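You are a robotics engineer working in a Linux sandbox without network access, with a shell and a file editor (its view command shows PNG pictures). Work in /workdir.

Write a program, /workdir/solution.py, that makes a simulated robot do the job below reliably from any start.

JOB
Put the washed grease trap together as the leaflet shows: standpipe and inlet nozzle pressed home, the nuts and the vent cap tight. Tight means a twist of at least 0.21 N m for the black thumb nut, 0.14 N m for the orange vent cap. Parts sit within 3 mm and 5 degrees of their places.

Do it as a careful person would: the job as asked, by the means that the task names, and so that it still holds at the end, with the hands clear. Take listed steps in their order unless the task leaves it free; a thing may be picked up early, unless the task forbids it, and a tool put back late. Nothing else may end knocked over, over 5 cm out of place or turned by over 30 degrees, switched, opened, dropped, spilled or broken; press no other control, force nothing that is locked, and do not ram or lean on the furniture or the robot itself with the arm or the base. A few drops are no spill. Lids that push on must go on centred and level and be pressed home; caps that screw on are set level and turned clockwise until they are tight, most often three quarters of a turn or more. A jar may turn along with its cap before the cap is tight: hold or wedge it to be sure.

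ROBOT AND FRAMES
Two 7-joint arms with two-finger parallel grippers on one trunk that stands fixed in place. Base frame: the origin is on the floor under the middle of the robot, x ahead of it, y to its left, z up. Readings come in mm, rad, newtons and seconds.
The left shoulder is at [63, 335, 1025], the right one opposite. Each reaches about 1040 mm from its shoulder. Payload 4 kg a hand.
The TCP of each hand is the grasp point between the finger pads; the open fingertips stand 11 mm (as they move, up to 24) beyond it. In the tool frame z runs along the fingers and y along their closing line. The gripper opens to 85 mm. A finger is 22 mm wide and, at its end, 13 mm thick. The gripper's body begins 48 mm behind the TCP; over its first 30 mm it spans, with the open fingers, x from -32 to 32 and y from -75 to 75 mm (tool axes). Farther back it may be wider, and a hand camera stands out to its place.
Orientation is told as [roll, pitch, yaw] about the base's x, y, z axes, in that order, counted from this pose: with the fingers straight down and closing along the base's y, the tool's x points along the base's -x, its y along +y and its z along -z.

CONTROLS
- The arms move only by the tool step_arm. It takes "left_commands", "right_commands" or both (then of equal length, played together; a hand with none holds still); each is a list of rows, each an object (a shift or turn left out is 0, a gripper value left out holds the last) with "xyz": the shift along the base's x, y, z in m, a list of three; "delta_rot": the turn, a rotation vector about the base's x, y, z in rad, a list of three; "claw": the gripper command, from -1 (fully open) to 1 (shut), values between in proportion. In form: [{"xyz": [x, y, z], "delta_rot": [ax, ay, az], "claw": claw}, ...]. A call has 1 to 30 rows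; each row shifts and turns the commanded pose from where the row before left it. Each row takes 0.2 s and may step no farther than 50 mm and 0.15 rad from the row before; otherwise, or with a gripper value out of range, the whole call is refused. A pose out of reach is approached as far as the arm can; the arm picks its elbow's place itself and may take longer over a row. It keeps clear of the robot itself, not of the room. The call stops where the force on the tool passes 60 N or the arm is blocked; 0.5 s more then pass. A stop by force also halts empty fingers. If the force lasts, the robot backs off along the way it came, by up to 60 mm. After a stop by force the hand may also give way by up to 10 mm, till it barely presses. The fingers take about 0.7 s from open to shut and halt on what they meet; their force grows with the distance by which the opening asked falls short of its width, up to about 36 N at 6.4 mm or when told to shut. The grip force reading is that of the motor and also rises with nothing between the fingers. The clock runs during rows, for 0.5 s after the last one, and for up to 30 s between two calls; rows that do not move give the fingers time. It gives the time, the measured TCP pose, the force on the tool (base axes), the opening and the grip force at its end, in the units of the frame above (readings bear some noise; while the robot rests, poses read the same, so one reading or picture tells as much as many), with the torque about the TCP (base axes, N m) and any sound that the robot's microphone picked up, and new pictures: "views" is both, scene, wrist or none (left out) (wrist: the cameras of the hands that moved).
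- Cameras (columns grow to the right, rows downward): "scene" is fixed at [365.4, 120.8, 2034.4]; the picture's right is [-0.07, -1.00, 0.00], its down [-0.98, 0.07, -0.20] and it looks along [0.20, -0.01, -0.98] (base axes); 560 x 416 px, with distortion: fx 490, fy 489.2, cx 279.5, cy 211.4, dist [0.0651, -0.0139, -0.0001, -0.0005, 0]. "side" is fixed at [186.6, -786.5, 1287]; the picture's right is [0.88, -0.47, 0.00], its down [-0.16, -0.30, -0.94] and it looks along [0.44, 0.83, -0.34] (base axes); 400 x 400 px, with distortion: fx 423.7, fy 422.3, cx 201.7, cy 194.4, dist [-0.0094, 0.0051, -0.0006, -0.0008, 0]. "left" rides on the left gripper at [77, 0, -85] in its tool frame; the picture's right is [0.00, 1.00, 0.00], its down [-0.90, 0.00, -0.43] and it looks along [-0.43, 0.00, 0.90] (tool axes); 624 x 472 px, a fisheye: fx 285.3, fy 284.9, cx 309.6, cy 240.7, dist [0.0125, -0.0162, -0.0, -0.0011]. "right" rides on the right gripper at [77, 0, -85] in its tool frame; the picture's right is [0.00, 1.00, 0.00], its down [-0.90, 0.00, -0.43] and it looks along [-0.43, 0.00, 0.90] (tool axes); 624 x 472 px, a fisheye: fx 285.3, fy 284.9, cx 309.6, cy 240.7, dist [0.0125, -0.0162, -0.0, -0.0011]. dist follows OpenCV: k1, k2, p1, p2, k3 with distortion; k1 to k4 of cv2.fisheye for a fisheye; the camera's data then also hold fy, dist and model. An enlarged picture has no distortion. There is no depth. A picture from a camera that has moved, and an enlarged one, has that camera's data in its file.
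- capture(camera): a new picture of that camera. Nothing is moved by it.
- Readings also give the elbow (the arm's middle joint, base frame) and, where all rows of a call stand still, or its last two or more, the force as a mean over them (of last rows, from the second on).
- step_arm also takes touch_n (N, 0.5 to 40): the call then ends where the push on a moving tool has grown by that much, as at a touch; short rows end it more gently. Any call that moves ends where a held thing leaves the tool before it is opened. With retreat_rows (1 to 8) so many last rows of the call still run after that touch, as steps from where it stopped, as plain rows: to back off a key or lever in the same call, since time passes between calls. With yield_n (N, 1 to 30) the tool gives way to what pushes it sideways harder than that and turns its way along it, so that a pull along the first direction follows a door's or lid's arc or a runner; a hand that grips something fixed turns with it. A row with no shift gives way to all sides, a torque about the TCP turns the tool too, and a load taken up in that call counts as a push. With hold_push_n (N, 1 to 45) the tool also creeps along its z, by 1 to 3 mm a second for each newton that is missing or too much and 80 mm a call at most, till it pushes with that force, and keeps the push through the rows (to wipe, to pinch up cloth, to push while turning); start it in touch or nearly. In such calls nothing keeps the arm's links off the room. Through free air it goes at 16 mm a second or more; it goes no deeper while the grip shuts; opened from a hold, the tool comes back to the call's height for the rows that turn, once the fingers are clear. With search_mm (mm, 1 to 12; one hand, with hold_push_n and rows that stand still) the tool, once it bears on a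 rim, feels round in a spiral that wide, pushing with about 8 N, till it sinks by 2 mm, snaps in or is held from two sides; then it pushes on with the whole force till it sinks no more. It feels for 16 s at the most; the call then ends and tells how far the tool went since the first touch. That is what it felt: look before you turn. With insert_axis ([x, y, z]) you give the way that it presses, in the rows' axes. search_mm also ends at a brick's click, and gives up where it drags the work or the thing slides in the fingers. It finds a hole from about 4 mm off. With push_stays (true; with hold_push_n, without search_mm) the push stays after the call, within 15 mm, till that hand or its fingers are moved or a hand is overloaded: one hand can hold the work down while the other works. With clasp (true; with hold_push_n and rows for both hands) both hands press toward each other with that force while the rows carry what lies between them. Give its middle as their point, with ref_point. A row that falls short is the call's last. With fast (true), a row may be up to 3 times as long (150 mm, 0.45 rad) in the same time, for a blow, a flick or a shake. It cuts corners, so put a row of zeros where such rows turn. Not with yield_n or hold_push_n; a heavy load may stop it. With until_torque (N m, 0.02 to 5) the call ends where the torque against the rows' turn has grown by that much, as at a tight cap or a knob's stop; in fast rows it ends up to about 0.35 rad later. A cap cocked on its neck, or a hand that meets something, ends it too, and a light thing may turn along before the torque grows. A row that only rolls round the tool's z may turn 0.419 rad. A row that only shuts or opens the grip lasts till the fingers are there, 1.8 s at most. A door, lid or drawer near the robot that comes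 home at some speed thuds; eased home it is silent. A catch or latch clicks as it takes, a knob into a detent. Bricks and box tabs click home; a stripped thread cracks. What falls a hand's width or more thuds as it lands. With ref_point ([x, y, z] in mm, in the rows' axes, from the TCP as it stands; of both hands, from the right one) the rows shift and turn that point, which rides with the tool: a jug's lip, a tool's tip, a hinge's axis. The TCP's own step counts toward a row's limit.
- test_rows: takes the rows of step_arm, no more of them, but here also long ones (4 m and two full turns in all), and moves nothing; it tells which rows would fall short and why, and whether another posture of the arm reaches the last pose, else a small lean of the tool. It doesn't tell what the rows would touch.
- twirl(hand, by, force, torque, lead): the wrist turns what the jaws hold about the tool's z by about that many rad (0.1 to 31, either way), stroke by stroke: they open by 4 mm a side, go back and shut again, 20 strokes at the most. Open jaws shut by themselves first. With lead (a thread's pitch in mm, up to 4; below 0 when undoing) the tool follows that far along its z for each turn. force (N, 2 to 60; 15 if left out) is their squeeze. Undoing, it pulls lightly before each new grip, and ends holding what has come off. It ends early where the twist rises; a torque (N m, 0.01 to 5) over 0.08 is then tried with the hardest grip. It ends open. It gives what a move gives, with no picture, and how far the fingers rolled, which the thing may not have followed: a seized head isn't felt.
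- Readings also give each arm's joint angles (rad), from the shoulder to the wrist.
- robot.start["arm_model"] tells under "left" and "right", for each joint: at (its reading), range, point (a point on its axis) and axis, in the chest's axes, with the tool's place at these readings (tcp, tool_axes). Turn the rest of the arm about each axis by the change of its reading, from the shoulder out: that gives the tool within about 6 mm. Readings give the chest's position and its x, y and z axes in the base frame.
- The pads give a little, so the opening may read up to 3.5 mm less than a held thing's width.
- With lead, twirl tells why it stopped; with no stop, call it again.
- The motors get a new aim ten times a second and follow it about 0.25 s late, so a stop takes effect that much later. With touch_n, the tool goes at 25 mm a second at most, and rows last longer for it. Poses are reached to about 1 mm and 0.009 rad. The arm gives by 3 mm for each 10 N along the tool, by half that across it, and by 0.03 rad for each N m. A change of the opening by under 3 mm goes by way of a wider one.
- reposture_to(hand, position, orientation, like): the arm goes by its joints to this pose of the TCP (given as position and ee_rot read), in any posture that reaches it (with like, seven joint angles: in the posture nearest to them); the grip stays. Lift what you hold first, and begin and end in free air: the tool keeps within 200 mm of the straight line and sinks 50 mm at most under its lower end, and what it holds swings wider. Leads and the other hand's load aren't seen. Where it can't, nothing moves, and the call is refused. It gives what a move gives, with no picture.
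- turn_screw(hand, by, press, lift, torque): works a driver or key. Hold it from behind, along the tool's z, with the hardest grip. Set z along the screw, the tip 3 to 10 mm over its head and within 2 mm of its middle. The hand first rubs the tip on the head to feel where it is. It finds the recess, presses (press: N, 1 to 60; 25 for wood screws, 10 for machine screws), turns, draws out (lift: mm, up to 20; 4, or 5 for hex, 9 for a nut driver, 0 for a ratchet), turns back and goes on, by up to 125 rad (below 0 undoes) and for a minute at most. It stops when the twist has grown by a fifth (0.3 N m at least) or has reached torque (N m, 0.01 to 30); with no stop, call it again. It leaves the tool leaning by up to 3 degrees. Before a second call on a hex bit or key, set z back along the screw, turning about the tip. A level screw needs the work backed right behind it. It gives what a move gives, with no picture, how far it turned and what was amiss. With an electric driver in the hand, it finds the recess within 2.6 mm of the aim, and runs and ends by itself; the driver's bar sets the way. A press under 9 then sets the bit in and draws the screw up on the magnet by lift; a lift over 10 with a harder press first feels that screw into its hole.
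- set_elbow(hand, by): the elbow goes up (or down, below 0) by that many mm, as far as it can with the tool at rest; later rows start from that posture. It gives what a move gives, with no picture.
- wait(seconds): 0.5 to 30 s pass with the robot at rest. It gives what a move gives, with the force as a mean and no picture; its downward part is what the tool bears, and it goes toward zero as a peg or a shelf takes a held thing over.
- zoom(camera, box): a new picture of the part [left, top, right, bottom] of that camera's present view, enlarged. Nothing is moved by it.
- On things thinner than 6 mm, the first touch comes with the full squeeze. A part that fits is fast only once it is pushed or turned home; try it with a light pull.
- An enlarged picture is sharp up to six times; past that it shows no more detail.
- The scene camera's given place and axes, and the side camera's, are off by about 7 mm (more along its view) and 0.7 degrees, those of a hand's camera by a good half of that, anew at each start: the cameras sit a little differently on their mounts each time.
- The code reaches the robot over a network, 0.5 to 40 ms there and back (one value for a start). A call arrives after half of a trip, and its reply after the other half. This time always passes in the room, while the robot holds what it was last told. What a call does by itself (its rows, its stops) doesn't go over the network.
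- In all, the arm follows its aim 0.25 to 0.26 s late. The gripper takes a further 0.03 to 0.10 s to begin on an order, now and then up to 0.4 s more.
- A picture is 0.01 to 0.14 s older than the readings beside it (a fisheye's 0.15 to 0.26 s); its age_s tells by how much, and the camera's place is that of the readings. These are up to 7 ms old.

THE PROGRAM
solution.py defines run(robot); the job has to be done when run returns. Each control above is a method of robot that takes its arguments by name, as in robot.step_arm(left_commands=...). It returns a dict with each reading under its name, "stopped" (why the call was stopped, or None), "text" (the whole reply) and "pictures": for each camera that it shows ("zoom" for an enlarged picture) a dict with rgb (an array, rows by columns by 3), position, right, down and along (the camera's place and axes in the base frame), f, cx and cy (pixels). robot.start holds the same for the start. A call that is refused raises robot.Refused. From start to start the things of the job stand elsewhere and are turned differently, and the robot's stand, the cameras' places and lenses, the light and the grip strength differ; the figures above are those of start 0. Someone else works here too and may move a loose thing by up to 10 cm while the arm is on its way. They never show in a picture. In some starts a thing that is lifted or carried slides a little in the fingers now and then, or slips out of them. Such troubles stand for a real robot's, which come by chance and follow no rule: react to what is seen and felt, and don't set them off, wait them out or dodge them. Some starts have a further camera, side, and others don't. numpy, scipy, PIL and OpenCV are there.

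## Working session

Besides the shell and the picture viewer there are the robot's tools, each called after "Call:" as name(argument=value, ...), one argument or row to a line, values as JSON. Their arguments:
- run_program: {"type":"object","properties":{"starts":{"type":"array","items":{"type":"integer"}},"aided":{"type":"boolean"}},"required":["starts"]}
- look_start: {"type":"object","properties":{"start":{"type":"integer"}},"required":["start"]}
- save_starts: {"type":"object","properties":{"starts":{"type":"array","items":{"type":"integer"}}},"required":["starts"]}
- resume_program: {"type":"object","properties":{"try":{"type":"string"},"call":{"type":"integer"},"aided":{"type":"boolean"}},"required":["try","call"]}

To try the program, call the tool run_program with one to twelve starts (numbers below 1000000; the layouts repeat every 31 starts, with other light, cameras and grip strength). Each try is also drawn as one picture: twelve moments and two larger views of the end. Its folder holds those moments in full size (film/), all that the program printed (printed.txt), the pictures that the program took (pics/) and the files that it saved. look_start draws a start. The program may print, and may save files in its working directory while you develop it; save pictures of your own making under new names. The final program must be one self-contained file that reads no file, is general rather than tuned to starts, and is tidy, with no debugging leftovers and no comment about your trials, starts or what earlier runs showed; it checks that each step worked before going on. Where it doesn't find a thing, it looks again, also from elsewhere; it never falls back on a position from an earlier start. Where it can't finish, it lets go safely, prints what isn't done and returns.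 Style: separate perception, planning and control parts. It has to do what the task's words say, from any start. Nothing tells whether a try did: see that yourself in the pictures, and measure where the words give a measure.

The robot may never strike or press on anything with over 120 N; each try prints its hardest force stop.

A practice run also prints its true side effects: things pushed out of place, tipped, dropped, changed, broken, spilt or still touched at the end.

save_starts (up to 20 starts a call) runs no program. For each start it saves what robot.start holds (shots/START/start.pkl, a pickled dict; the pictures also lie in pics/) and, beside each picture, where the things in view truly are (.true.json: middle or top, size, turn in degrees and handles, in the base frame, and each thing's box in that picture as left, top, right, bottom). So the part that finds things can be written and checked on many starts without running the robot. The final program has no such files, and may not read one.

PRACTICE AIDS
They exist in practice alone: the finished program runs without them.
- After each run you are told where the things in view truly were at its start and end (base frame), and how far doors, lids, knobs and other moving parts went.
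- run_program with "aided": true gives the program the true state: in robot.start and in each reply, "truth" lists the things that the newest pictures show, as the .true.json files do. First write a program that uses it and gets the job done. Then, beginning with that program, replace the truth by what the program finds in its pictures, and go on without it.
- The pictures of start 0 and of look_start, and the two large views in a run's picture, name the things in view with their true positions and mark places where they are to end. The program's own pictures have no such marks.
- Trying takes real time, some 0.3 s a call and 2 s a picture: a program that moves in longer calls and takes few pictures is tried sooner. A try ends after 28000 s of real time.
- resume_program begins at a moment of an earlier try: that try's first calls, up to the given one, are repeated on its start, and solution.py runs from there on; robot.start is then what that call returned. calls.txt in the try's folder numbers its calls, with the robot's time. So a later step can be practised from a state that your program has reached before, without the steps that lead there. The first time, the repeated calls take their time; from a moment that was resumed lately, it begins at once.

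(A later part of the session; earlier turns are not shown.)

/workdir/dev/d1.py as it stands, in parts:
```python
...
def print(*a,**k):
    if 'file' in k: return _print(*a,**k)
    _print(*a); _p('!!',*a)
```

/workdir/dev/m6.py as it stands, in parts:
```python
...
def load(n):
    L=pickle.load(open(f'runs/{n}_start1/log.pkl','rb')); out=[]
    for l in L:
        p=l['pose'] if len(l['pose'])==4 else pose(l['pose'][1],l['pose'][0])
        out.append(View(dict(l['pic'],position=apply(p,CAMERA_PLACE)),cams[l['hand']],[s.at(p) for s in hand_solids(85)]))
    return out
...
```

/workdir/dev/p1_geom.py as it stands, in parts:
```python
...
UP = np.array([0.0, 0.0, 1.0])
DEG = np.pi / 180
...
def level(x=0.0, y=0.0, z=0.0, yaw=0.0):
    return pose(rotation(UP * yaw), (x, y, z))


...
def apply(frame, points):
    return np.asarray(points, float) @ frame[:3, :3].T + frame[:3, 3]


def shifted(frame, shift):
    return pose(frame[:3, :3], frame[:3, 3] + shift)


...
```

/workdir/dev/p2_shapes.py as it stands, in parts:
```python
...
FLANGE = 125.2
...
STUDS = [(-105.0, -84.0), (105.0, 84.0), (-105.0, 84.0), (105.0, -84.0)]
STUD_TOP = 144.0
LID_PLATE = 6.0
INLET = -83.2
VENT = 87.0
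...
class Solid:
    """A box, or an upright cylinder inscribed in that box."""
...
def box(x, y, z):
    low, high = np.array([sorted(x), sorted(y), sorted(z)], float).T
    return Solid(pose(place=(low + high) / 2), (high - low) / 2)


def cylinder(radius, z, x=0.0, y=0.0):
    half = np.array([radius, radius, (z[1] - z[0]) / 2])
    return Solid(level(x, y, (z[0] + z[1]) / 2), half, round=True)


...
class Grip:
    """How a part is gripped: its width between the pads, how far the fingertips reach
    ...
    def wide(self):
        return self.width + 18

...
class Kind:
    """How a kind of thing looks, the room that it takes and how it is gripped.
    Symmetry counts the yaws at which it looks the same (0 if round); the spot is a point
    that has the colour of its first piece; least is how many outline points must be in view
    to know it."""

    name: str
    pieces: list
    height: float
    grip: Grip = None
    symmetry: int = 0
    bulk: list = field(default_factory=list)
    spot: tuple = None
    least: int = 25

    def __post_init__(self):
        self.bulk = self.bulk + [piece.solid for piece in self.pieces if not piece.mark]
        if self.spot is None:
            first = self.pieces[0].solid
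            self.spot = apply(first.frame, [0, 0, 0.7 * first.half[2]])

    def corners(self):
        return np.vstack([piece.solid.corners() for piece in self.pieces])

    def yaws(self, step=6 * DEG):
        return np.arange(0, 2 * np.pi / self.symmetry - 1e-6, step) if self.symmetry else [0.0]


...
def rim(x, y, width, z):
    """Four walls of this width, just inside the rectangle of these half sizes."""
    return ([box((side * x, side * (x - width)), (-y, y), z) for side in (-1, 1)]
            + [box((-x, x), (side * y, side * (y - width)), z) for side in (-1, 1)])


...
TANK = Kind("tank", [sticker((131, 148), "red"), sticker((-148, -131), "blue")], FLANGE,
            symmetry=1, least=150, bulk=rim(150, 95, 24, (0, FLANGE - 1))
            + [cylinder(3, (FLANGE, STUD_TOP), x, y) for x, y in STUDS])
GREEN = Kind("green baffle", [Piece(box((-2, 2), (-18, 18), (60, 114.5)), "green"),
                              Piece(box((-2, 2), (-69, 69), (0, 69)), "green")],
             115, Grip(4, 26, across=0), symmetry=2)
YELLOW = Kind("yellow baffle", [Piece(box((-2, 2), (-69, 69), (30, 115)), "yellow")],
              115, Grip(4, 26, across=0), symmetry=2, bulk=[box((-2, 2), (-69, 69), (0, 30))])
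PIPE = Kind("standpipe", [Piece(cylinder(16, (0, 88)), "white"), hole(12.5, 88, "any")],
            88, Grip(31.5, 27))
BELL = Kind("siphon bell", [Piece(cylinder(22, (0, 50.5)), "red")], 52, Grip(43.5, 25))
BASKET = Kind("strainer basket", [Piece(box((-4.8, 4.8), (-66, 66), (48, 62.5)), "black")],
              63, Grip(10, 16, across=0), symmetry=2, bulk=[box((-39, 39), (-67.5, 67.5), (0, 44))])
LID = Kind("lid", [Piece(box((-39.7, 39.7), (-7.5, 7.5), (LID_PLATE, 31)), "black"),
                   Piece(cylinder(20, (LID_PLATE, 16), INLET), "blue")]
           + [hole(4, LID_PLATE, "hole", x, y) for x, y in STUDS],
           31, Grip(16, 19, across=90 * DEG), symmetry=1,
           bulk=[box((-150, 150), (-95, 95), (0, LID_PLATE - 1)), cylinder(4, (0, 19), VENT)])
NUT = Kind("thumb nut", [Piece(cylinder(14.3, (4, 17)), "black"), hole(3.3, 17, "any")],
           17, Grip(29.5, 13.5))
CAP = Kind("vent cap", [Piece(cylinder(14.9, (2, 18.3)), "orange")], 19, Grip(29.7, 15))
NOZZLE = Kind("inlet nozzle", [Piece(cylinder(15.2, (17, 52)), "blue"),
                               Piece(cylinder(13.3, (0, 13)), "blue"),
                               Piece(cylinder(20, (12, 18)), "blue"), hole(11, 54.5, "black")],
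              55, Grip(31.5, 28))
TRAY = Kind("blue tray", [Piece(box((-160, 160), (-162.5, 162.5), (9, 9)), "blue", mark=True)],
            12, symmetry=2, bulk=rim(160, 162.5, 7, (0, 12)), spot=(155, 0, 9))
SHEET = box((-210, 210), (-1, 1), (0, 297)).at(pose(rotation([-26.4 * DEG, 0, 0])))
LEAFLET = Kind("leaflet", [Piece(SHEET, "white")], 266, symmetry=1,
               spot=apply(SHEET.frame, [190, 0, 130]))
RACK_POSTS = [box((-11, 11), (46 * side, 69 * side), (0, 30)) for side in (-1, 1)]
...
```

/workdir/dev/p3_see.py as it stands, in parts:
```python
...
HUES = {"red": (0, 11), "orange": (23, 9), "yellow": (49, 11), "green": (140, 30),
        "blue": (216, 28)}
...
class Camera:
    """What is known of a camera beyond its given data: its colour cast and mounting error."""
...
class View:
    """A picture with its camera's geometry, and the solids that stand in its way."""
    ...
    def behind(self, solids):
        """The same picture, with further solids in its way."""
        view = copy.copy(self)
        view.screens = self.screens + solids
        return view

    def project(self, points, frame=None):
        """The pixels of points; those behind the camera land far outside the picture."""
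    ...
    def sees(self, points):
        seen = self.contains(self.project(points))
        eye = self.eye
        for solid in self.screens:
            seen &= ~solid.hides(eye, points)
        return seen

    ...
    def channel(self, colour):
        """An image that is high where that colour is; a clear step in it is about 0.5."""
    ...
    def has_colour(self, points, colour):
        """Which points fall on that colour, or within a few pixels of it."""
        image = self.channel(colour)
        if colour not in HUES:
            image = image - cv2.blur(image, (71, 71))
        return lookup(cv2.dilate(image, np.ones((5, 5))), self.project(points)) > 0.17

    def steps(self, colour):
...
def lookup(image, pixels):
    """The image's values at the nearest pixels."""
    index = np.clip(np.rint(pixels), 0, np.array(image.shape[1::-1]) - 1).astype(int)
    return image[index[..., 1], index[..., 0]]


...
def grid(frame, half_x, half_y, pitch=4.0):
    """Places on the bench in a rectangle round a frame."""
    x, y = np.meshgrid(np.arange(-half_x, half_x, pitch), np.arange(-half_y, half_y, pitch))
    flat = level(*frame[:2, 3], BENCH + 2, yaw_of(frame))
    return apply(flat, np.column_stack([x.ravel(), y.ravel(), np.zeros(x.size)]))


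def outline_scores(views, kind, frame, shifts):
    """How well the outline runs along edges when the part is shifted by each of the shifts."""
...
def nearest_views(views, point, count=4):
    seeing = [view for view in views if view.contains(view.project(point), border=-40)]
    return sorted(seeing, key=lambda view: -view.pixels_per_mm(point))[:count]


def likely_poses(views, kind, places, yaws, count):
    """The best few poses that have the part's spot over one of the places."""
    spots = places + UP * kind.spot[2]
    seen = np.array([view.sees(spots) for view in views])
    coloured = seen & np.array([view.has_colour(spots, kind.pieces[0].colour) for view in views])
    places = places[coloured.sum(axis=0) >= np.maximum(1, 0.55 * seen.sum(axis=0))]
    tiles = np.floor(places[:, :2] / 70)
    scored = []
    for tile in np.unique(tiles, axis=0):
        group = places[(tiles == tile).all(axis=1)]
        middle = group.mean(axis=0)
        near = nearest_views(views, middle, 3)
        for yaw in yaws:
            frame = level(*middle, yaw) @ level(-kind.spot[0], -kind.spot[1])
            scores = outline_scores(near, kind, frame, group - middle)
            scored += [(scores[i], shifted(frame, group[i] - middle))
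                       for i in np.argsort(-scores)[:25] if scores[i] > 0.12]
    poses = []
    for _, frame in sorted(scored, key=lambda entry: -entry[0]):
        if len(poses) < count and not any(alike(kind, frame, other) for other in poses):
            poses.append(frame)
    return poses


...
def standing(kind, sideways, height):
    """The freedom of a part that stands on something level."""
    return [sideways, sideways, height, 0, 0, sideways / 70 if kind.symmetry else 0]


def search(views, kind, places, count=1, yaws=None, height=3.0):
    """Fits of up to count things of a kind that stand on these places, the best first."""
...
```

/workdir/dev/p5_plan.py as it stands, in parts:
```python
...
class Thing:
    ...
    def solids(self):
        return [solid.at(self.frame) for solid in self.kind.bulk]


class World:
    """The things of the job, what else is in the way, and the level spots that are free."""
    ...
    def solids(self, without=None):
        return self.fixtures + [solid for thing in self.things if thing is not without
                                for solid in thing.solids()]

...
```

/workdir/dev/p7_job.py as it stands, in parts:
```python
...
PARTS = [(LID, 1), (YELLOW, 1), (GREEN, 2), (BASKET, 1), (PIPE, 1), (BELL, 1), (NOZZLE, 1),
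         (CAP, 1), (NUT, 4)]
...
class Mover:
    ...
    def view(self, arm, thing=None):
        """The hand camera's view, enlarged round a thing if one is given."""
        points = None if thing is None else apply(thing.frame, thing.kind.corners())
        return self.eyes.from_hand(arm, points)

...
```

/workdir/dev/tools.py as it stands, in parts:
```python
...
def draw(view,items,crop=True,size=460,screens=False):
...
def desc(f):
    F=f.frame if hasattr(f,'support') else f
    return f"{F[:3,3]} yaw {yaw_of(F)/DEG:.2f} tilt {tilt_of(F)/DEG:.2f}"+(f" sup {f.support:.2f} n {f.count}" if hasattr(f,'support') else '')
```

```bash
cd /workdir; cat dev/p7_job.py
```

```text
# ---------------------------------------------------------------------------
# The job
# ---------------------------------------------------------------------------


class Missing(Failure):
    """A part is not where it was last seen."""

    def __init__(self, thing, how):
        super().__init__(f"the {thing.kind.name} {how}")
        self.thing = thing


@dataclass
class Thread:
    """The twist that counts as tight, and how far the part is screwed down."""

    twist: float
    travel: float
    pitch: float


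@dataclass
class Step:
    """A step of the leaflet. The place is in the frame of the tank, or of the lid once that
    is on; the part meets its seat from entry above it and goes in with a push of force N."""

    kind: Kind
    place: np.ndarray
    entry: float
    force: float = 4.0
    snaps: bool = False
    thread: Thread = None


STEPS = ([Step(kind, level(x, 0, TANK_FLOOR), 120, 6)
          for kind, x in zip((GREEN, YELLOW, GREEN), SLOTS)]
         + [Step(PIPE, level(SPIGOT, 0, TANK_FLOOR), 20, 13, snaps=True),
            Step(BELL, level(SPIGOT, 0, 50), 46),
            Step(BASKET, level(-84.2, 0, 55), 72),
            Step(LID, level(0, 0, FLANGE), 21, 5)]
         + [Step(NUT, level(x, y, LID_PLATE - 0.5), 16, 3, thread=Thread(0.21, 6, 1.0))
            for x, y in STUDS]
         + [Step(CAP, level(VENT, 0, 7.5), 13, 3, thread=Thread(0.14, 4.5, 1.25)),
            Step(NOZZLE, level(INLET, 0, 4.5), 13, 13, snaps=True)])
PARTS = [(LID, 1), (YELLOW, 1), (GREEN, 2), (BASKET, 1), (PIPE, 1), (BELL, 1), (NOZZLE, 1),
         (CAP, 1), (NUT, 4)]
CALIBRATION_VIEWS = [(270, 20, 0, 0), (300, 35, 25, 0), (250, 15, 0, 70), (280, 15, 0, -70),
                     (240, 8, 0, -115), (300, 8, 0, 110), (230, 35, -25, 0)]


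class Mover:
    """Takes the hands about the bench, one at a time, and lets them look."""

    def __init__(self, robot):
        self.link = Link(robot)
        self.arms = {hand: Arm(self.link, hand) for hand in HANDS}
        self.eyes = Eyes(self.link)
        self.world = World()
        self.parked = set()

    def travel(self, arm, goal):
        """Goes to a pose, or as near to it as the arm reaches, over all that stands about."""
        for _ in range(2):
            way = route(arm.reach, arm.aim, goal, arm.points(), self.world.ceiling(arm.load))
            stopped = arm.follow(way + way[-1:])
            self.check_load(arm)
            if stopped:
                raise Failure(f"the {arm.hand} arm met something on its way")
            if arm.miss(way[-1]) < 5:
                return
            arm.aim = arm.tool
            if apply(arm.tool, arm.points())[:, 2].min() > self.world.ceiling(arm.load) - 10:
                arm.reposture(arm.reach.drawn_in(raised(arm.tool, 50)))
        raise Failure(f"the {arm.hand} arm does not get where it should")

    def check_load(self, arm):
        if arm.load is not None:
            thing = arm.load
            thing.frame = arm.tool @ arm.held
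            if arm.opening < thing.kind.grip.width - min(5, 0.6 * thing.kind.grip.width):
                arm.load = None
                raise Missing(thing, "slipped out of the fingers")

    def park(self, arm):
        """Takes a hand out to its own side, away from the tank."""
        if arm.hand not in self.parked:
            reach = arm.reach
            way = reach.facing(self.world.base().frame[:3, 3]) + reach.side * 75 * DEG
            place = apply(level(*reach.shoulder[:2], 0, way), [390, 0, 1170])
            self.travel(arm, pose(tool_axes(way, 10 * DEG), place))
            self.parked.add(arm.hand)

    def use(self, hand):
        for other in HANDS:
            if other != hand:
                self.park(self.arms[other])
        self.parked.discard(hand)
        return self.arms[hand]

    def view(self, arm, thing=None):
        """The hand camera's view, enlarged round a thing if one is given."""
        points = None if thing is None else apply(thing.frame, thing.kind.corners())
        return self.eyes.from_hand(arm, points)

    def view_from(self, arm, tool, thing=None):
        self.travel(arm, tool)
        return self.view(arm, thing)

    def locate(self, views, thing, freedom, **options):
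        """Fits a thing in views, with all else as screens."""
        others = self.world.solids(without=thing)
        return fit([view.behind(others) for view in views], thing.kind, thing.frame, freedom,
                   **options)


class Scout(Mover):
    """Finds the tank and the parts, and keeps track of them."""

    def __init__(self, robot):
        super().__init__(robot)
        self.reaches = {}

    def nearest_hand(self, point, hands=None):
        return min(hands or self.reaches,
                   key=lambda hand: length((point - self.arms[hand].reach.shoulder)[:2]))

    def find_tank(self):
        for arm in self.arms.values():
            arm.grip(FULL_OPENING)
        for swing in np.array([15, 55, -15]) * DEG:
            views = []
            for arm in self.arms.values():
                way = arm.reach.side * swing
                place = apply(level(*arm.reach.shoulder[:2], 0, way), [360, 0, 1170])
                arm.reposture(pose(tool_axes(way, 25 * DEG), place))
                views.append(self.view(arm))
            views += [self.eyes.fixed(name) for name in self.eyes.cameras if name not in HANDS]
            for view in sorted(views, key=lambda view: -view.eye[2]):
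                for found in search([view], TANK, grid(level(450), 550, 950, 5), height=0):
                    if found.good(0.56) and self.confirm_tank(found.frame):
                        return
        raise Failure("the tank was not found")

    def confirm_tank(self, frame):
        """Looks closely at what may be the tank, and gauges the hand cameras on it."""
        tank = Thing(TANK, level(*frame[:2, 3], BENCH, yaw_of(frame)), fitted=True)
        self.world.things = [tank]
        self.parked.clear()
        first = self.nearest_hand(frame[:3, 3], HANDS)
        if not self.find_base_again(self.use(first)):
            return False
        views = {}
        for hand in sorted(HANDS, key=lambda hand: hand != first):
            middle, reach = apply(tank.frame, [0, 0, FLANGE]), self.arms[hand].reach
            tools = [lookout(reach, middle, distance, *np.array(angles) * DEG)
                     for distance, *angles in CALIBRATION_VIEWS]
            tools = [tool for tool in tools if tool is not None]
            if len(tools) >= 5:
                views[hand] = [self.view_from(self.use(hand), tool, tank) for tool in tools]
        found = calibrate(sum(views.values(), []), tank.frame)
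        tank.frame = found.frame
        self.reaches = {hand: self.arms[hand].reach for hand in views
                        if judged(views[hand], TANK, found.frame).good(0.6)}
        return bool(self.reaches)

    def look_over(self, arm, target):
        """Two wide views of the bench round a point."""
        away = np.array([*unit((target - arm.reach.shoulder)[:2]), 0])
        tools = [lookout(arm.reach, target - 70 * away, 310, 20 * DEG, -0.2),
                 lookout(arm.reach, target + 110 * away, 380, 50 * DEG, 0.2)]
        return [self.view_from(arm, tool) for tool in tools if tool is not None]

    def find_base_again(self, arm):
        base = self.world.base()
        views = self.look_over(arm, apply(base.frame, [0, 0, base.kind.height / 2]) + UP * 40)
        places = grid(base.frame, 300, 240) + UP * (base.frame[2, 3] - BENCH - 2)
        found = search(views, base.kind, places, height=0) if views else []
        if found and found[0].good(0.58):
            self.world.move_base(found[0].frame)
        return bool(found) and found[0].good(0.58)

    def track_base(self, arm, views):
        """Updates where the tank is from views, and looks for it if it has gone from there."""
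        base = self.world.base()
        found = self.locate(views, base, standing(base.kind, 2, 0.3 * (base.kind is LID)))
        if found.good(0.6, 60):
            self.world.move_base(found.frame)
        elif found.count >= 60:
            if not self.find_base_again(arm):
                raise Failure("the tank was not found again")
            return False
        return True

    def survey(self, shift=0.0):
        """Looks along the bench to both sides of the tank for the parts still unknown."""
        tank = self.world.every(TANK)[0].frame
        stations = [apply(tank, [x + shift, 0, 0]) for x in (-520, -270, 0, 270, 520)]
        views = []
        for station in sorted(stations, key=bearing, reverse=True):
            arm = self.use(self.nearest_hand(station))
            arm.grip(FULL_OPENING)
            views += self.look_over(arm, station + UP * 60 * (length(station - tank[:3, 3]) < 200))
        for kind, count in PARTS:
            self.add_found(views, kind, grid(tank, 780, 420), count - len(self.world.every(kind)))
        return views

    def add_found(self, views, kind, places, count):
        if count > 0:
            for thing in self.world.things:
                local = apply(inverse(thing.frame), places)[:, :2]
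                places = places[(np.abs(local) > np.abs(part_points(thing.kind)).max(axis=0)[:2]
                                 + 2).any(axis=1)]
            views = [view.behind(self.world.solids()) for view in views]
            self.world.things += [Thing(kind, found.frame)
                                  for found in search(views, kind, places, count)]

    def note_fixtures(self, views):
        """Adds the baffles' rack, the blue tray and the leaflet to what is in the way."""
        world = self.world
        baffles = world.every(GREEN) + world.every(YELLOW)
        along = [yaw_of(thing.frame) for thing in baffles + world.every(TANK)][0]
        views = [view.behind(world.solids()) for view in views]
        for kind, yaws in ((TRAY, [along, along + np.pi]), (LEAFLET, [along, along + np.pi])):
            places = grid(world.base().frame, 620, 420, 6)
            for found in search(views, kind, places, yaws=yaws, height=1):
                world.fixtures += Thing(kind, found.frame).solids()
        world.fixtures += [post.at(thing.frame) for thing in baffles for post in RACK_POSTS]

    def find_again(self, thing):
        """Forgets where a part was and looks for it round there."""
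        self.world.things.remove(thing)
        place = np.array([*thing.frame[:2, 3], BENCH])
        arm = self.use(self.nearest_hand(place))
        arm.grip(FULL_OPENING)
        self.add_found(self.look_over(arm, place + UP * 30), thing.kind,
                       grid(thing.frame, 220, 220), 1)

    def choose(self, kind, goal):
        """The loose part of a kind that is to go to the goal next."""
        for shift in (0, 120, -120):
            if not self.world.loose(kind):
                self.survey(shift)
        if not self.world.loose(kind):
            raise Failure(f"no {kind.name} was found")
        return min(self.world.loose(kind), key=lambda thing: length((thing.frame - goal)[:2, 3]))


class Fitter(Scout):
    """Grips, carries, fits and tightens the parts."""

    def reach_round(self, arm, thing, tool_for):
        """Brings the open fingers round a part, looking on the way and once they are there."""
        kind = thing.kind
        lowest = apply(tool_for(thing.frame), arm.points())[:, 2].min()
        height = max(self.world.ceiling() - lowest, 40)
        views = [self.view_from(arm, raised(tool_for(thing.frame), height), thing)]
        found = self.locate(views, thing, standing(kind, 5, 1.5))
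        if not found.good(0.5):
            raise Missing(thing, "is not where it was")
        thing.frame = found.frame
        self.travel(arm, raised(tool_for(thing.frame), kind.grip.bite + 8))
        if arm.move(tool_for(thing.frame), 4, touch_n=5):
            raise Missing(thing, "or something beside it was touched too early")
        views.append(self.view(arm, thing))
        found = self.locate(views, thing, standing(kind, 3, 3))
        thing.frame = found.frame if found.good(0.5) else thing.frame
        if not self.locate(views[1:], thing, standing(kind, 1, 1), reaches=(2,)).good(0.3, 0):
            raise Missing(thing, "is not between the fingers")
        arm.settle(tool_for(thing.frame), 1.0)

    def pick(self, arm, thing, grasp):
        kind = thing.kind
        arm.grip(kind.grip.wide)
        self.reach_round(arm, thing, lambda frame: grasp.tool(kind, frame))
        arm.grip(0)
        if abs(arm.opening - kind.grip.width) > min(3.5, 0.6 * kind.grip.width):
            arm.grip(kind.grip.wide)
            raise Missing(thing, "was not gripped as it should be")
        tool = grasp.tool(kind, thing.frame, canted=False) if grasp.cant else arm.tool
        arm.load, arm.held = thing, inverse(tool) @ thing.frame
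        arm.held[1, 3] -= apply(arm.held, [0, 0, kind.height - kind.grip.bite / 2])[1]
        arm.move(raised(arm.aim, 14), 5)
        self.check_load(arm)

    def look_at_load(self, arm):
        """Updates how the part lies in the hand, as it may have slid."""
        thing = arm.load
        self.check_load(arm)
        view = self.view(arm, thing)
        grip = thing.kind.grip
        pads = arm.tool @ level(z=fingertip(grip.width) - grip.bite / 2)
        found = self.locate([view], thing, [1.5, 0.5, 2.5, 0.004, 0.03, 0.008], pivot=pads)
        if found.good(0.5):
            arm.held = inverse(arm.tool) @ found.frame
            thing.frame = found.frame
        return view

    def hold_at(self, arm, frame):
        return frame @ inverse(arm.held)

    def lower(self, arm, goal, force):
        """Lowers the load till it bears; returns how far above the goal it then is."""
        depth = (arm.aim @ arm.held)[2, 3] - goal[2, 3] + 2 + force / 3
        arm.move(raised(arm.aim, -depth), 2.5, touch_n=force)
        self.check_load(arm)
        return arm.load.frame[2, 3] - goal[2, 3]

    def insert(self, arm, step, spin):
        """Carries the load to its place and puts it in; a nut or cap onto its thread's start."""

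        def goal():
            frame = self.world.base().frame @ step.place @ level(yaw=spin)
            return raised(frame, step.thread.travel if step.thread else 0)

        entry = step.entry - (step.thread.travel if step.thread else 0)
        for _ in range(3):
            for _ in range(2):
                height = max(self.world.ceiling(arm.load) - goal()[2, 3], entry + 6)
                self.travel(arm, self.hold_at(arm, raised(goal(), height)))
                self.look_at_load(arm)
                if self.track_base(arm, [self.view(arm)]):
                    break
            self.travel(arm, self.hold_at(arm, raised(goal(), entry + 6)))
            self.look_at_load(arm)
            arm.settle(self.hold_at(arm, raised(goal(), entry + 4)))
            if self.lower(arm, goal(), step.force) > 3:
                arm.feel_for_hole(max(step.force, 6))
                self.lower(arm, goal(), step.force)
            if arm.load.frame[2, 3] - goal()[2, 3] < 3 and (not step.snaps or self.is_fast(arm)):
                return
        raise Failure(f"the {step.kind.name} does not go into its place")

    def is_fast(self, arm):
        """Whether the load stays in its seat under a light pull."""
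        return arm.move(raised(arm.aim, 5), 1, touch_n=4) is not None

    def let_go(self, arm):
        thing, arm.load = arm.load, None
        thing.frame = level(*thing.frame[:3, 3], yaw_of(thing.frame))
        arm.grip(thing.kind.grip.loose)
        arm.move(arm.reach.drawn_in(raised(arm.aim, thing.kind.grip.bite + 6)), 8)

    def set_down(self, arm, frame):
        self.travel(arm, self.hold_at(arm, raised(frame, 36)))
        self.look_at_load(arm)
        arm.settle(self.hold_at(arm, raised(frame, 34)))
        self.lower(arm, frame, 3)
        self.let_go(arm)

    def carry(self, thing, transfer, put):
        """Picks a part up and puts it as told; if that fails, it goes back where it was."""
        arm = self.use(transfer.hand)
        self.pick(arm, thing, transfer.grasp)
        origin = raised(level(*thing.frame[:3, 3], yaw_of(thing.frame)), -14)
        try:
            put(arm)
        except Failure:
            if arm.load is not None:
                self.set_down(arm, origin)
            raise
        self.world.free_spots.append(origin)
        return arm

    def bring(self, thing, step):
        """Takes a part to its place, by way of a free spot if no one grasp will do."""
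        goal = self.world.base().frame @ step.place
        transfer = plan_transfer(self.reaches, self.world, thing, thing.frame, goal, step.entry)
        if transfer is None:
            relay = plan_relay(self.reaches, self.world, thing, goal, step.entry)
            if relay is not None:
                spot, first = relay
                self.carry(thing, first, lambda arm: self.set_down(arm, spot @ level(yaw=first.spin)))
                transfer = plan_transfer(self.reaches, self.world, thing, thing.frame, goal,
                                         step.entry)
        if transfer is None:
            raise Failure(f"no hand can take the {thing.kind.name} to its place")
        arm = self.carry(thing, transfer, lambda arm: self.insert(arm, step, transfer.spin))
        self.let_go(arm)
        return arm

    def screw(self, thing, step):
        """Runs a nut or cap down its thread, stroke by stroke, and tightens it."""
        kind, thread = thing.kind, step.thread
        height = (self.world.base().frame @ step.place)[2, 3]
        stroke = plan_stroke(self.reaches, self.world, thing, level(*thing.frame[:2, 3], height))
        if stroke is None:
            raise Failure(f"no hand can turn the {kind.name}")

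        def tool_at(frame, heading):
            return grasp_pose(kind, level(*frame[:2, 3], height), heading, stroke.lean)

        def turn(to, pace, **options):
            start = to + wrap(yaw_of(arm.aim) - (stroke.first + stroke.last) / 2) - (
                to - (stroke.first + stroke.last) / 2)
            headings = np.linspace(start, to, int(abs(to - start) / pace) + 2)[1:]
            return arm.follow([tool_at(thing.frame, heading) for heading in headings], **options)

        arm = self.use(stroke.hand)
        arm.grip(kind.grip.loose)
        middle = (stroke.first + stroke.last) / 2
        self.reach_round(arm, thing, lambda frame: tool_at(frame, middle))
        quick = {"pace": 0.4, "fast": True} if stroke.lean == 0 else {"pace": 0.145}
        turns = thread.travel / thread.pitch + 3
        for _ in range(int(turns * 2 * np.pi / (stroke.first - stroke.last))):
            turn(stroke.first, **quick)
            arm.grip(kind.grip.width - 4)
            seated = turn(stroke.last, until_torque=0.11, **quick)
            arm.grip(kind.grip.loose)
            if seated:
                break
        proofs = 0
        for share in (1.7, 1.5, 1.35, 1.25, 1.25, 1.15, 1.15):
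            turn(min(middle + 27 * DEG, stroke.first), 0.145)
            arm.grip(0)
            slack = max(0.0, -arm.twist_about(thing.frame[:3, 3]))
            held = turn(middle - 27 * DEG, 0.035, until_torque=share * thread.twist + slack)
            arm.grip(kind.grip.loose)
            proofs += bool(held and "torque" in held)
            if proofs == 2:
                break
        thing.frame = level(*thing.frame[:2, 3], height)
        arm.move(arm.reach.drawn_in(raised(arm.aim, 25)), 8)
        if not proofs:
            raise Failure(f"the {kind.name} does not get tight")
        return arm

    def check(self, arm, thing, step):
        """Looks at the tank and at a part that was put in; raises unless it is in its place."""
        arm.grip(FULL_OPENING)
        base = self.world.base()
        goal = base.frame @ step.place
        top = apply(goal, [0, 0, thing.kind.height])
        tools = [lookout(arm.reach, top, 210, lean * DEG, swing * DEG)
                 for lean, swing in ((15, 20), (40, -20))]
        views = [self.view_from(arm, tool, thing) for tool in tools if tool is not None]
        found = self.locate(views, thing, standing(thing.kind, 3, 3))
        thing.frame = found.frame if found.good(0.4) else thing.frame
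        if thing.kind is not LID:
            middle = apply(base.frame, [0, 0, base.kind.spot[2]])
            self.track_base(arm, [self.view_from(arm, lookout(arm.reach, middle, 280, 20 * DEG),
                                                 base)])
        off = length((thing.frame - self.world.base().frame @ step.place)[:3, 3])
        if not found.good(0.4, 0) or off > 3.5:
            raise Missing(thing, "is not seen in its place")

    def do(self, step):
        """Does one step of the leaflet, in a few attempts if need be."""
        for attempts_left in range(4, -1, -1):
            try:
                thing = self.choose(step.kind, self.world.base().frame @ step.place)
                arm = self.bring(thing, step)
                if step.thread:
                    arm = self.screw(thing, step)
                self.check(arm, thing, step)
                thing.fitted = True
                return
            except Missing as missing:
                if not attempts_left:
                    raise
                print(f"{missing}; looking again")
                self.find_again(missing.thing)
            except Failure as failure:
                if not attempts_left:
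                    raise
                print(f"{failure}; trying again")


def run(robot):
    fitter = Fitter(robot)
    fitter.find_tank()
    fitter.note_fixtures(fitter.survey())
    for step in STEPS:
        fitter.do(step)
    for arm in fitter.arms.values():
        fitter.park(arm)
```

```bash
cd /workdir; cat >> dev/tools.py <<'EOF'
KINDS={k.name:k for k in (TANK,GREEN,YELLOW,PIPE,BELL,BASKET,LID,NUT,CAP,NOZZLE,TRAY,LEAFLET)}
def mkview(d):
    c=Camera(d['pic']); c.gains=d['gains']; c.error=d['err']
    return View(d['pic'],c,[Solid(*s) for s in d['screens']])
def loadfit(run,n):
    r=glob.glob(f'/workdir/runs/{run:03d}_*')[0]
    d=pickle.load(open(f'{r}/fit{n:03d}.pkl','rb')); d['views']=[mkview(v) for v in d['views']]; d['kind']=KINDS[d['kind']]
    return d
def showfits(run,ns,out='/workdir/v/f.png',size=420,cols=4,crop=True):
    ims=[]
    for n in ns:
        d=loadfit(run,n)
        for v in d['views']:
            o=draw(v,[(d['kind'],d['frame'])],crop,size); cv2.putText(o,f"{n} {d['who']}",(4,14),0,.5,(255,255,0),1); ims.append(o)
    sheet(ims,out,cols)
def sheet(ims,out,cols=4):
    cols=min(cols,len(ims)); ims=list(ims)+[np.zeros_like(ims[0])]*(-len(ims)%cols)
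    cv2.imwrite(out,np.vstack([np.hstack(ims[i:i+cols]) for i in range(0,len(ims),cols)])[...,::-1])
if __name__=='__main__':
    showfits(int(sys.argv[1]),[int(a) for a in sys.argv[2:]])
EOF
python3 dev/tools.py 19 1 2 4 15 18 23 24 26 29 21
```

```text
(no output)
```

View /workdir/v/f.png

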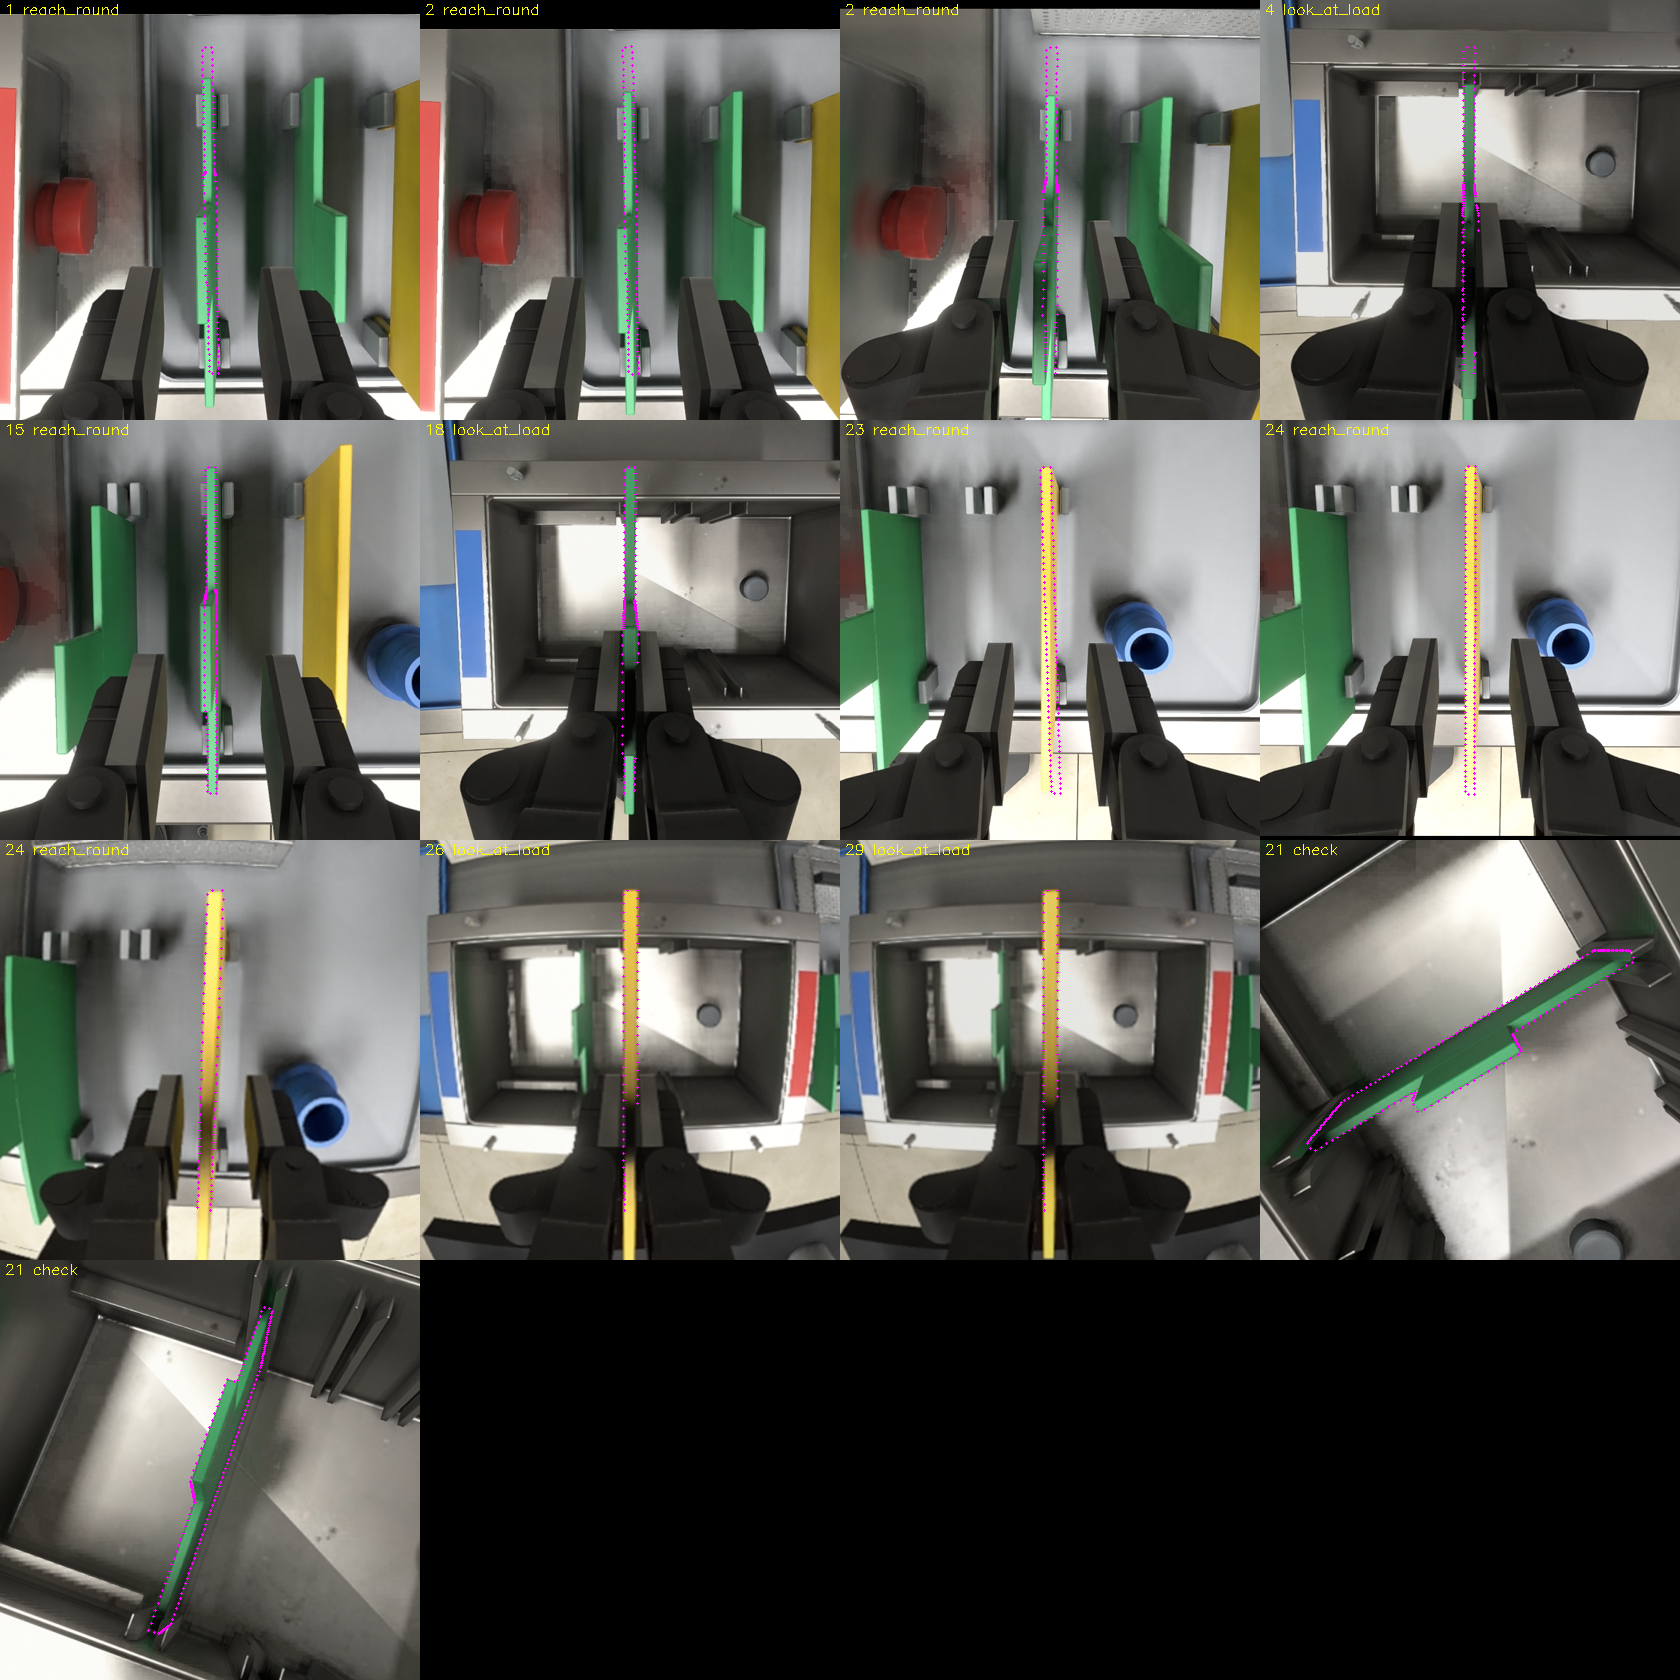

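```bash
cd /workdir; python3 - <<'EOF'
import re
def sub(f,a,b,n=1):
    s=open(f).read(); assert a in s,(f,a); open(f,'w').write(s.replace(a,b,n))
f='dev/p2_shapes.py'
sub(f,"return self.width + 18","return max(self.width + 18, 28)")
sub(f,'''    Symmetry counts the yaws at which it looks the same (0 if round); the spot is a point
    that has the colour of its first piece; least is how many outline points must be in view
    to know it."""''','''    Symmetry counts the yaws at which it looks the same (0 if round); spots are points with
    their colours; least is how many outline points must be in view to know it; sway is how
    far it may lean about its y where it stands."""''')
sub(f,"    spot: tuple = None\n    least: int = 25\n","    spots: list = None\n    least: int = 25\n    sway: float = 0.0\n")
sub(f,'''        if self.spot is None:
            first = self.pieces[0].solid
            self.spot = apply(first.frame, [0, 0, 0.7 * first.half[2]])
''','''        if self.spots is None:
            self.spots = [(apply(piece.solid.frame, [0, 0, 0.7 * piece.solid.half[2]]),
                           piece.colour) for piece in self.pieces[:1]]
        self.spot = np.asarray(self.spots[0][0], float)
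''')
sub(f,'''symmetry=1, least=150, bulk=rim(150, 95, 24, (0, FLANGE - 1))
            + [cylinder(3, (FLANGE, STUD_TOP), x, y) for x, y in STUDS])''','''symmetry=1, least=150, bulk=rim(150, 95, 24, (0, FLANGE - 1))
            + [cylinder(3, (FLANGE, STUD_TOP), x, y) for x, y in STUDS])''')
sub(f,"115, Grip(4, 26, across=0), symmetry=2)","115, Grip(4, 26, across=0), symmetry=2, sway=0.05)")
sub(f,"115, Grip(4, 26, across=0), symmetry=2, bulk=[box((-2, 2), (-69, 69), (0, 30))])","115, Grip(4, 26, across=0), symmetry=2, sway=0.05,\n              bulk=[box((-2, 2), (-69, 69), (0, 30))])")
sub(f,"63, Grip(10, 16, across=0), symmetry=2, bulk=[box((-39, 39), (-67.5, 67.5), (0, 44))])",
"63, Grip(10, 16, across=0), symmetry=2, bulk=[box((-39, 39), (-67.5, 67.5), (0, 44))],\n              spots=[((0, y, 60), \"black\") for y in (0, -50, 50, -25, 25)])")
sub(f,"bulk=[box((-150, 150), (-95, 95), (0, LID_PLATE - 1)), cylinder(4, (0, 19), VENT)])",
"bulk=[box((-150, 150), (-95, 95), (0, LID_PLATE - 1)), cylinder(4, (0, 19), VENT)],\n           spots=[((x, 0, 27), \"black\") for x in (0, -30, 30)] + [((INLET - 17, 0, 15), \"blue\")])")
sub(f,"spot=(155, 0, 9))","spots=[((155, 0, 9), \"blue\")])")
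sub(f,"spot=apply(SHEET.frame, [190, 0, 130]))","spots=[(apply(SHEET.frame, [190, 0, 130]), \"white\")])")
f='dev/p3_see.py'
sub(f,'''        image = self.channel(colour)
        if colour not in HUES:
            image = image - cv2.blur(image, (71, 71))
        return lookup(cv2.dilate(image, np.ones((5, 5))), self.project(points)) > 0.17
''','''        key = (colour, "patches")
        if key not in self.channels:
            image = self.channel(colour)
            if colour not in HUES:
                image = image - cv2.blur(image, (71, 71))
            self.channels[key] = cv2.dilate(image, np.ones((5, 5))) > 0.17
        return lookup(self.channels[key], self.project(points))
''')
a=open(f).read()
i=a.index("def likely_poses"); j=a.index("    poses = []\n    for _, frame in sorted(scored")
a=a[:i]+'''def coloured(views, points, colour):
    """Which points have that colour in most of the views that see them, and which are seen."""
    seen = np.array([view.sees(points) for view in views])
    hits = seen & np.array([view.has_colour(points, colour) for view in views])
    return hits.sum(axis=0) >= 0.55 * seen.sum(axis=0), seen.any(axis=0)


def likely_poses(views, kind, places, yaws, count):
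    """The best few poses that have the part's first spot over one of the places."""
    places = places[np.logical_and(*coloured(views, places + UP * kind.spot[2], kind.spots[0][1]))]
    scored = []
    for yaw in yaws:
        offset = level(yaw=yaw) @ level(-kind.spot[0], -kind.spot[1])
        kept = places
        for point, colour in kind.spots[1:]:
            kept = kept[coloured(views, kept + apply(offset, point), colour)[0]]
        tiles = np.floor(kept[:, :2] / 70)
        for tile in np.unique(tiles, axis=0):
            group = kept[(tiles == tile).all(axis=1)]
            middle = group.mean(axis=0)
            frame = shifted(offset, middle)
            scores = outline_scores(nearest_views(views, middle, 3), kind, frame, group - middle)
            scored += [(scores[i], shifted(offset, group[i]))
                       for i in np.argsort(-scores)[:25] if scores[i] > 0.12]
'''+a[j:]
a=a.replace("return [sideways, sideways, height, 0, 0, sideways / 70 if kind.symmetry else 0]","return [sideways, sideways, height, 0, kind.sway, sideways / 70 if kind.symmetry else 0]")
open(f,'w').write(a)
EOF
cat > dev/t1.py <<'EOF'
from tools import *
vs=[mkview(v) for v in pickle.load(open('/workdir/runs/019_start1/survey96.pkl','rb'))]
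w=World(); w.things=[Thing(TANK,level(599.5,16.1,840,-93.7*DEG),True)]
class Dm: pass
s=Dm(); s.world=w
for kind,count in PARTS:
    t=time.time(); n=len(w.things)
    places=grid(w.things[0].frame,780,420)
    r=search([v.behind(w.solids()) for v in vs],kind,places,count)
    w.things+=[Thing(kind,f.frame) for f in r]
    print(kind.name,round(time.time()-t,1),[desc(f) for f in r])
sheet([draw(v,[(t.kind,t.frame) for t in w.things],False,620) for v in vs],'/workdir/v/f.png',3)
EOF
cd dev; python3 t1.py
```

```text
lid 91.7 ['[711.18 364.97 843.71] yaw -90.16 tilt 0.00 sup 0.93 n 815']
yellow baffle 9.6 ['[ 582.83 -285.98  844.98] yaw 89.96 tilt 2.81 sup 0.86 n 586']
green baffle 14.2 ['[ 582.93 -238.98  842.99] yaw 89.63 tilt 1.59 sup 0.76 n 478', '[ 583.32 -193.84  840.08] yaw 89.82 tilt 2.41 sup 0.72 n 625']
strainer basket 46.5 ['[ 733.58 -250.46  842.71] yaw -0.45 tilt 0.00 sup 0.82 n 496']
standpipe 8.5 ['[ 742.47 -361.41  844.75] yaw 0.00 tilt 0.00 sup 0.84 n 519']
siphon bell 4.9 ['[ 653.8  -513.43  840.  ] yaw 0.00 tilt 0.00 sup 0.97 n 337']
inlet nozzle 5.9 ['[ 558.94 -337.48  844.08] yaw 0.00 tilt 0.00 sup 0.92 n 307']
vent cap 4.1 ['[551.45 587.46 840.5 ] yaw 0.00 tilt 0.00 sup 0.98 n 123']
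thumb nut 8.6 ['[616.96 604.46 842.09] yaw 0.00 tilt 0.00 sup 0.98 n 186', '[567.51 476.59 843.96] yaw 0.00 tilt 0.00 sup 0.98 n 124', '[541.09 354.6  842.98] yaw 0.00 tilt 0.00 sup 0.95 n 108', '[511.56 297.33 843.77] yaw 0.00 tilt 0.00 sup 0.92 n 109']
```

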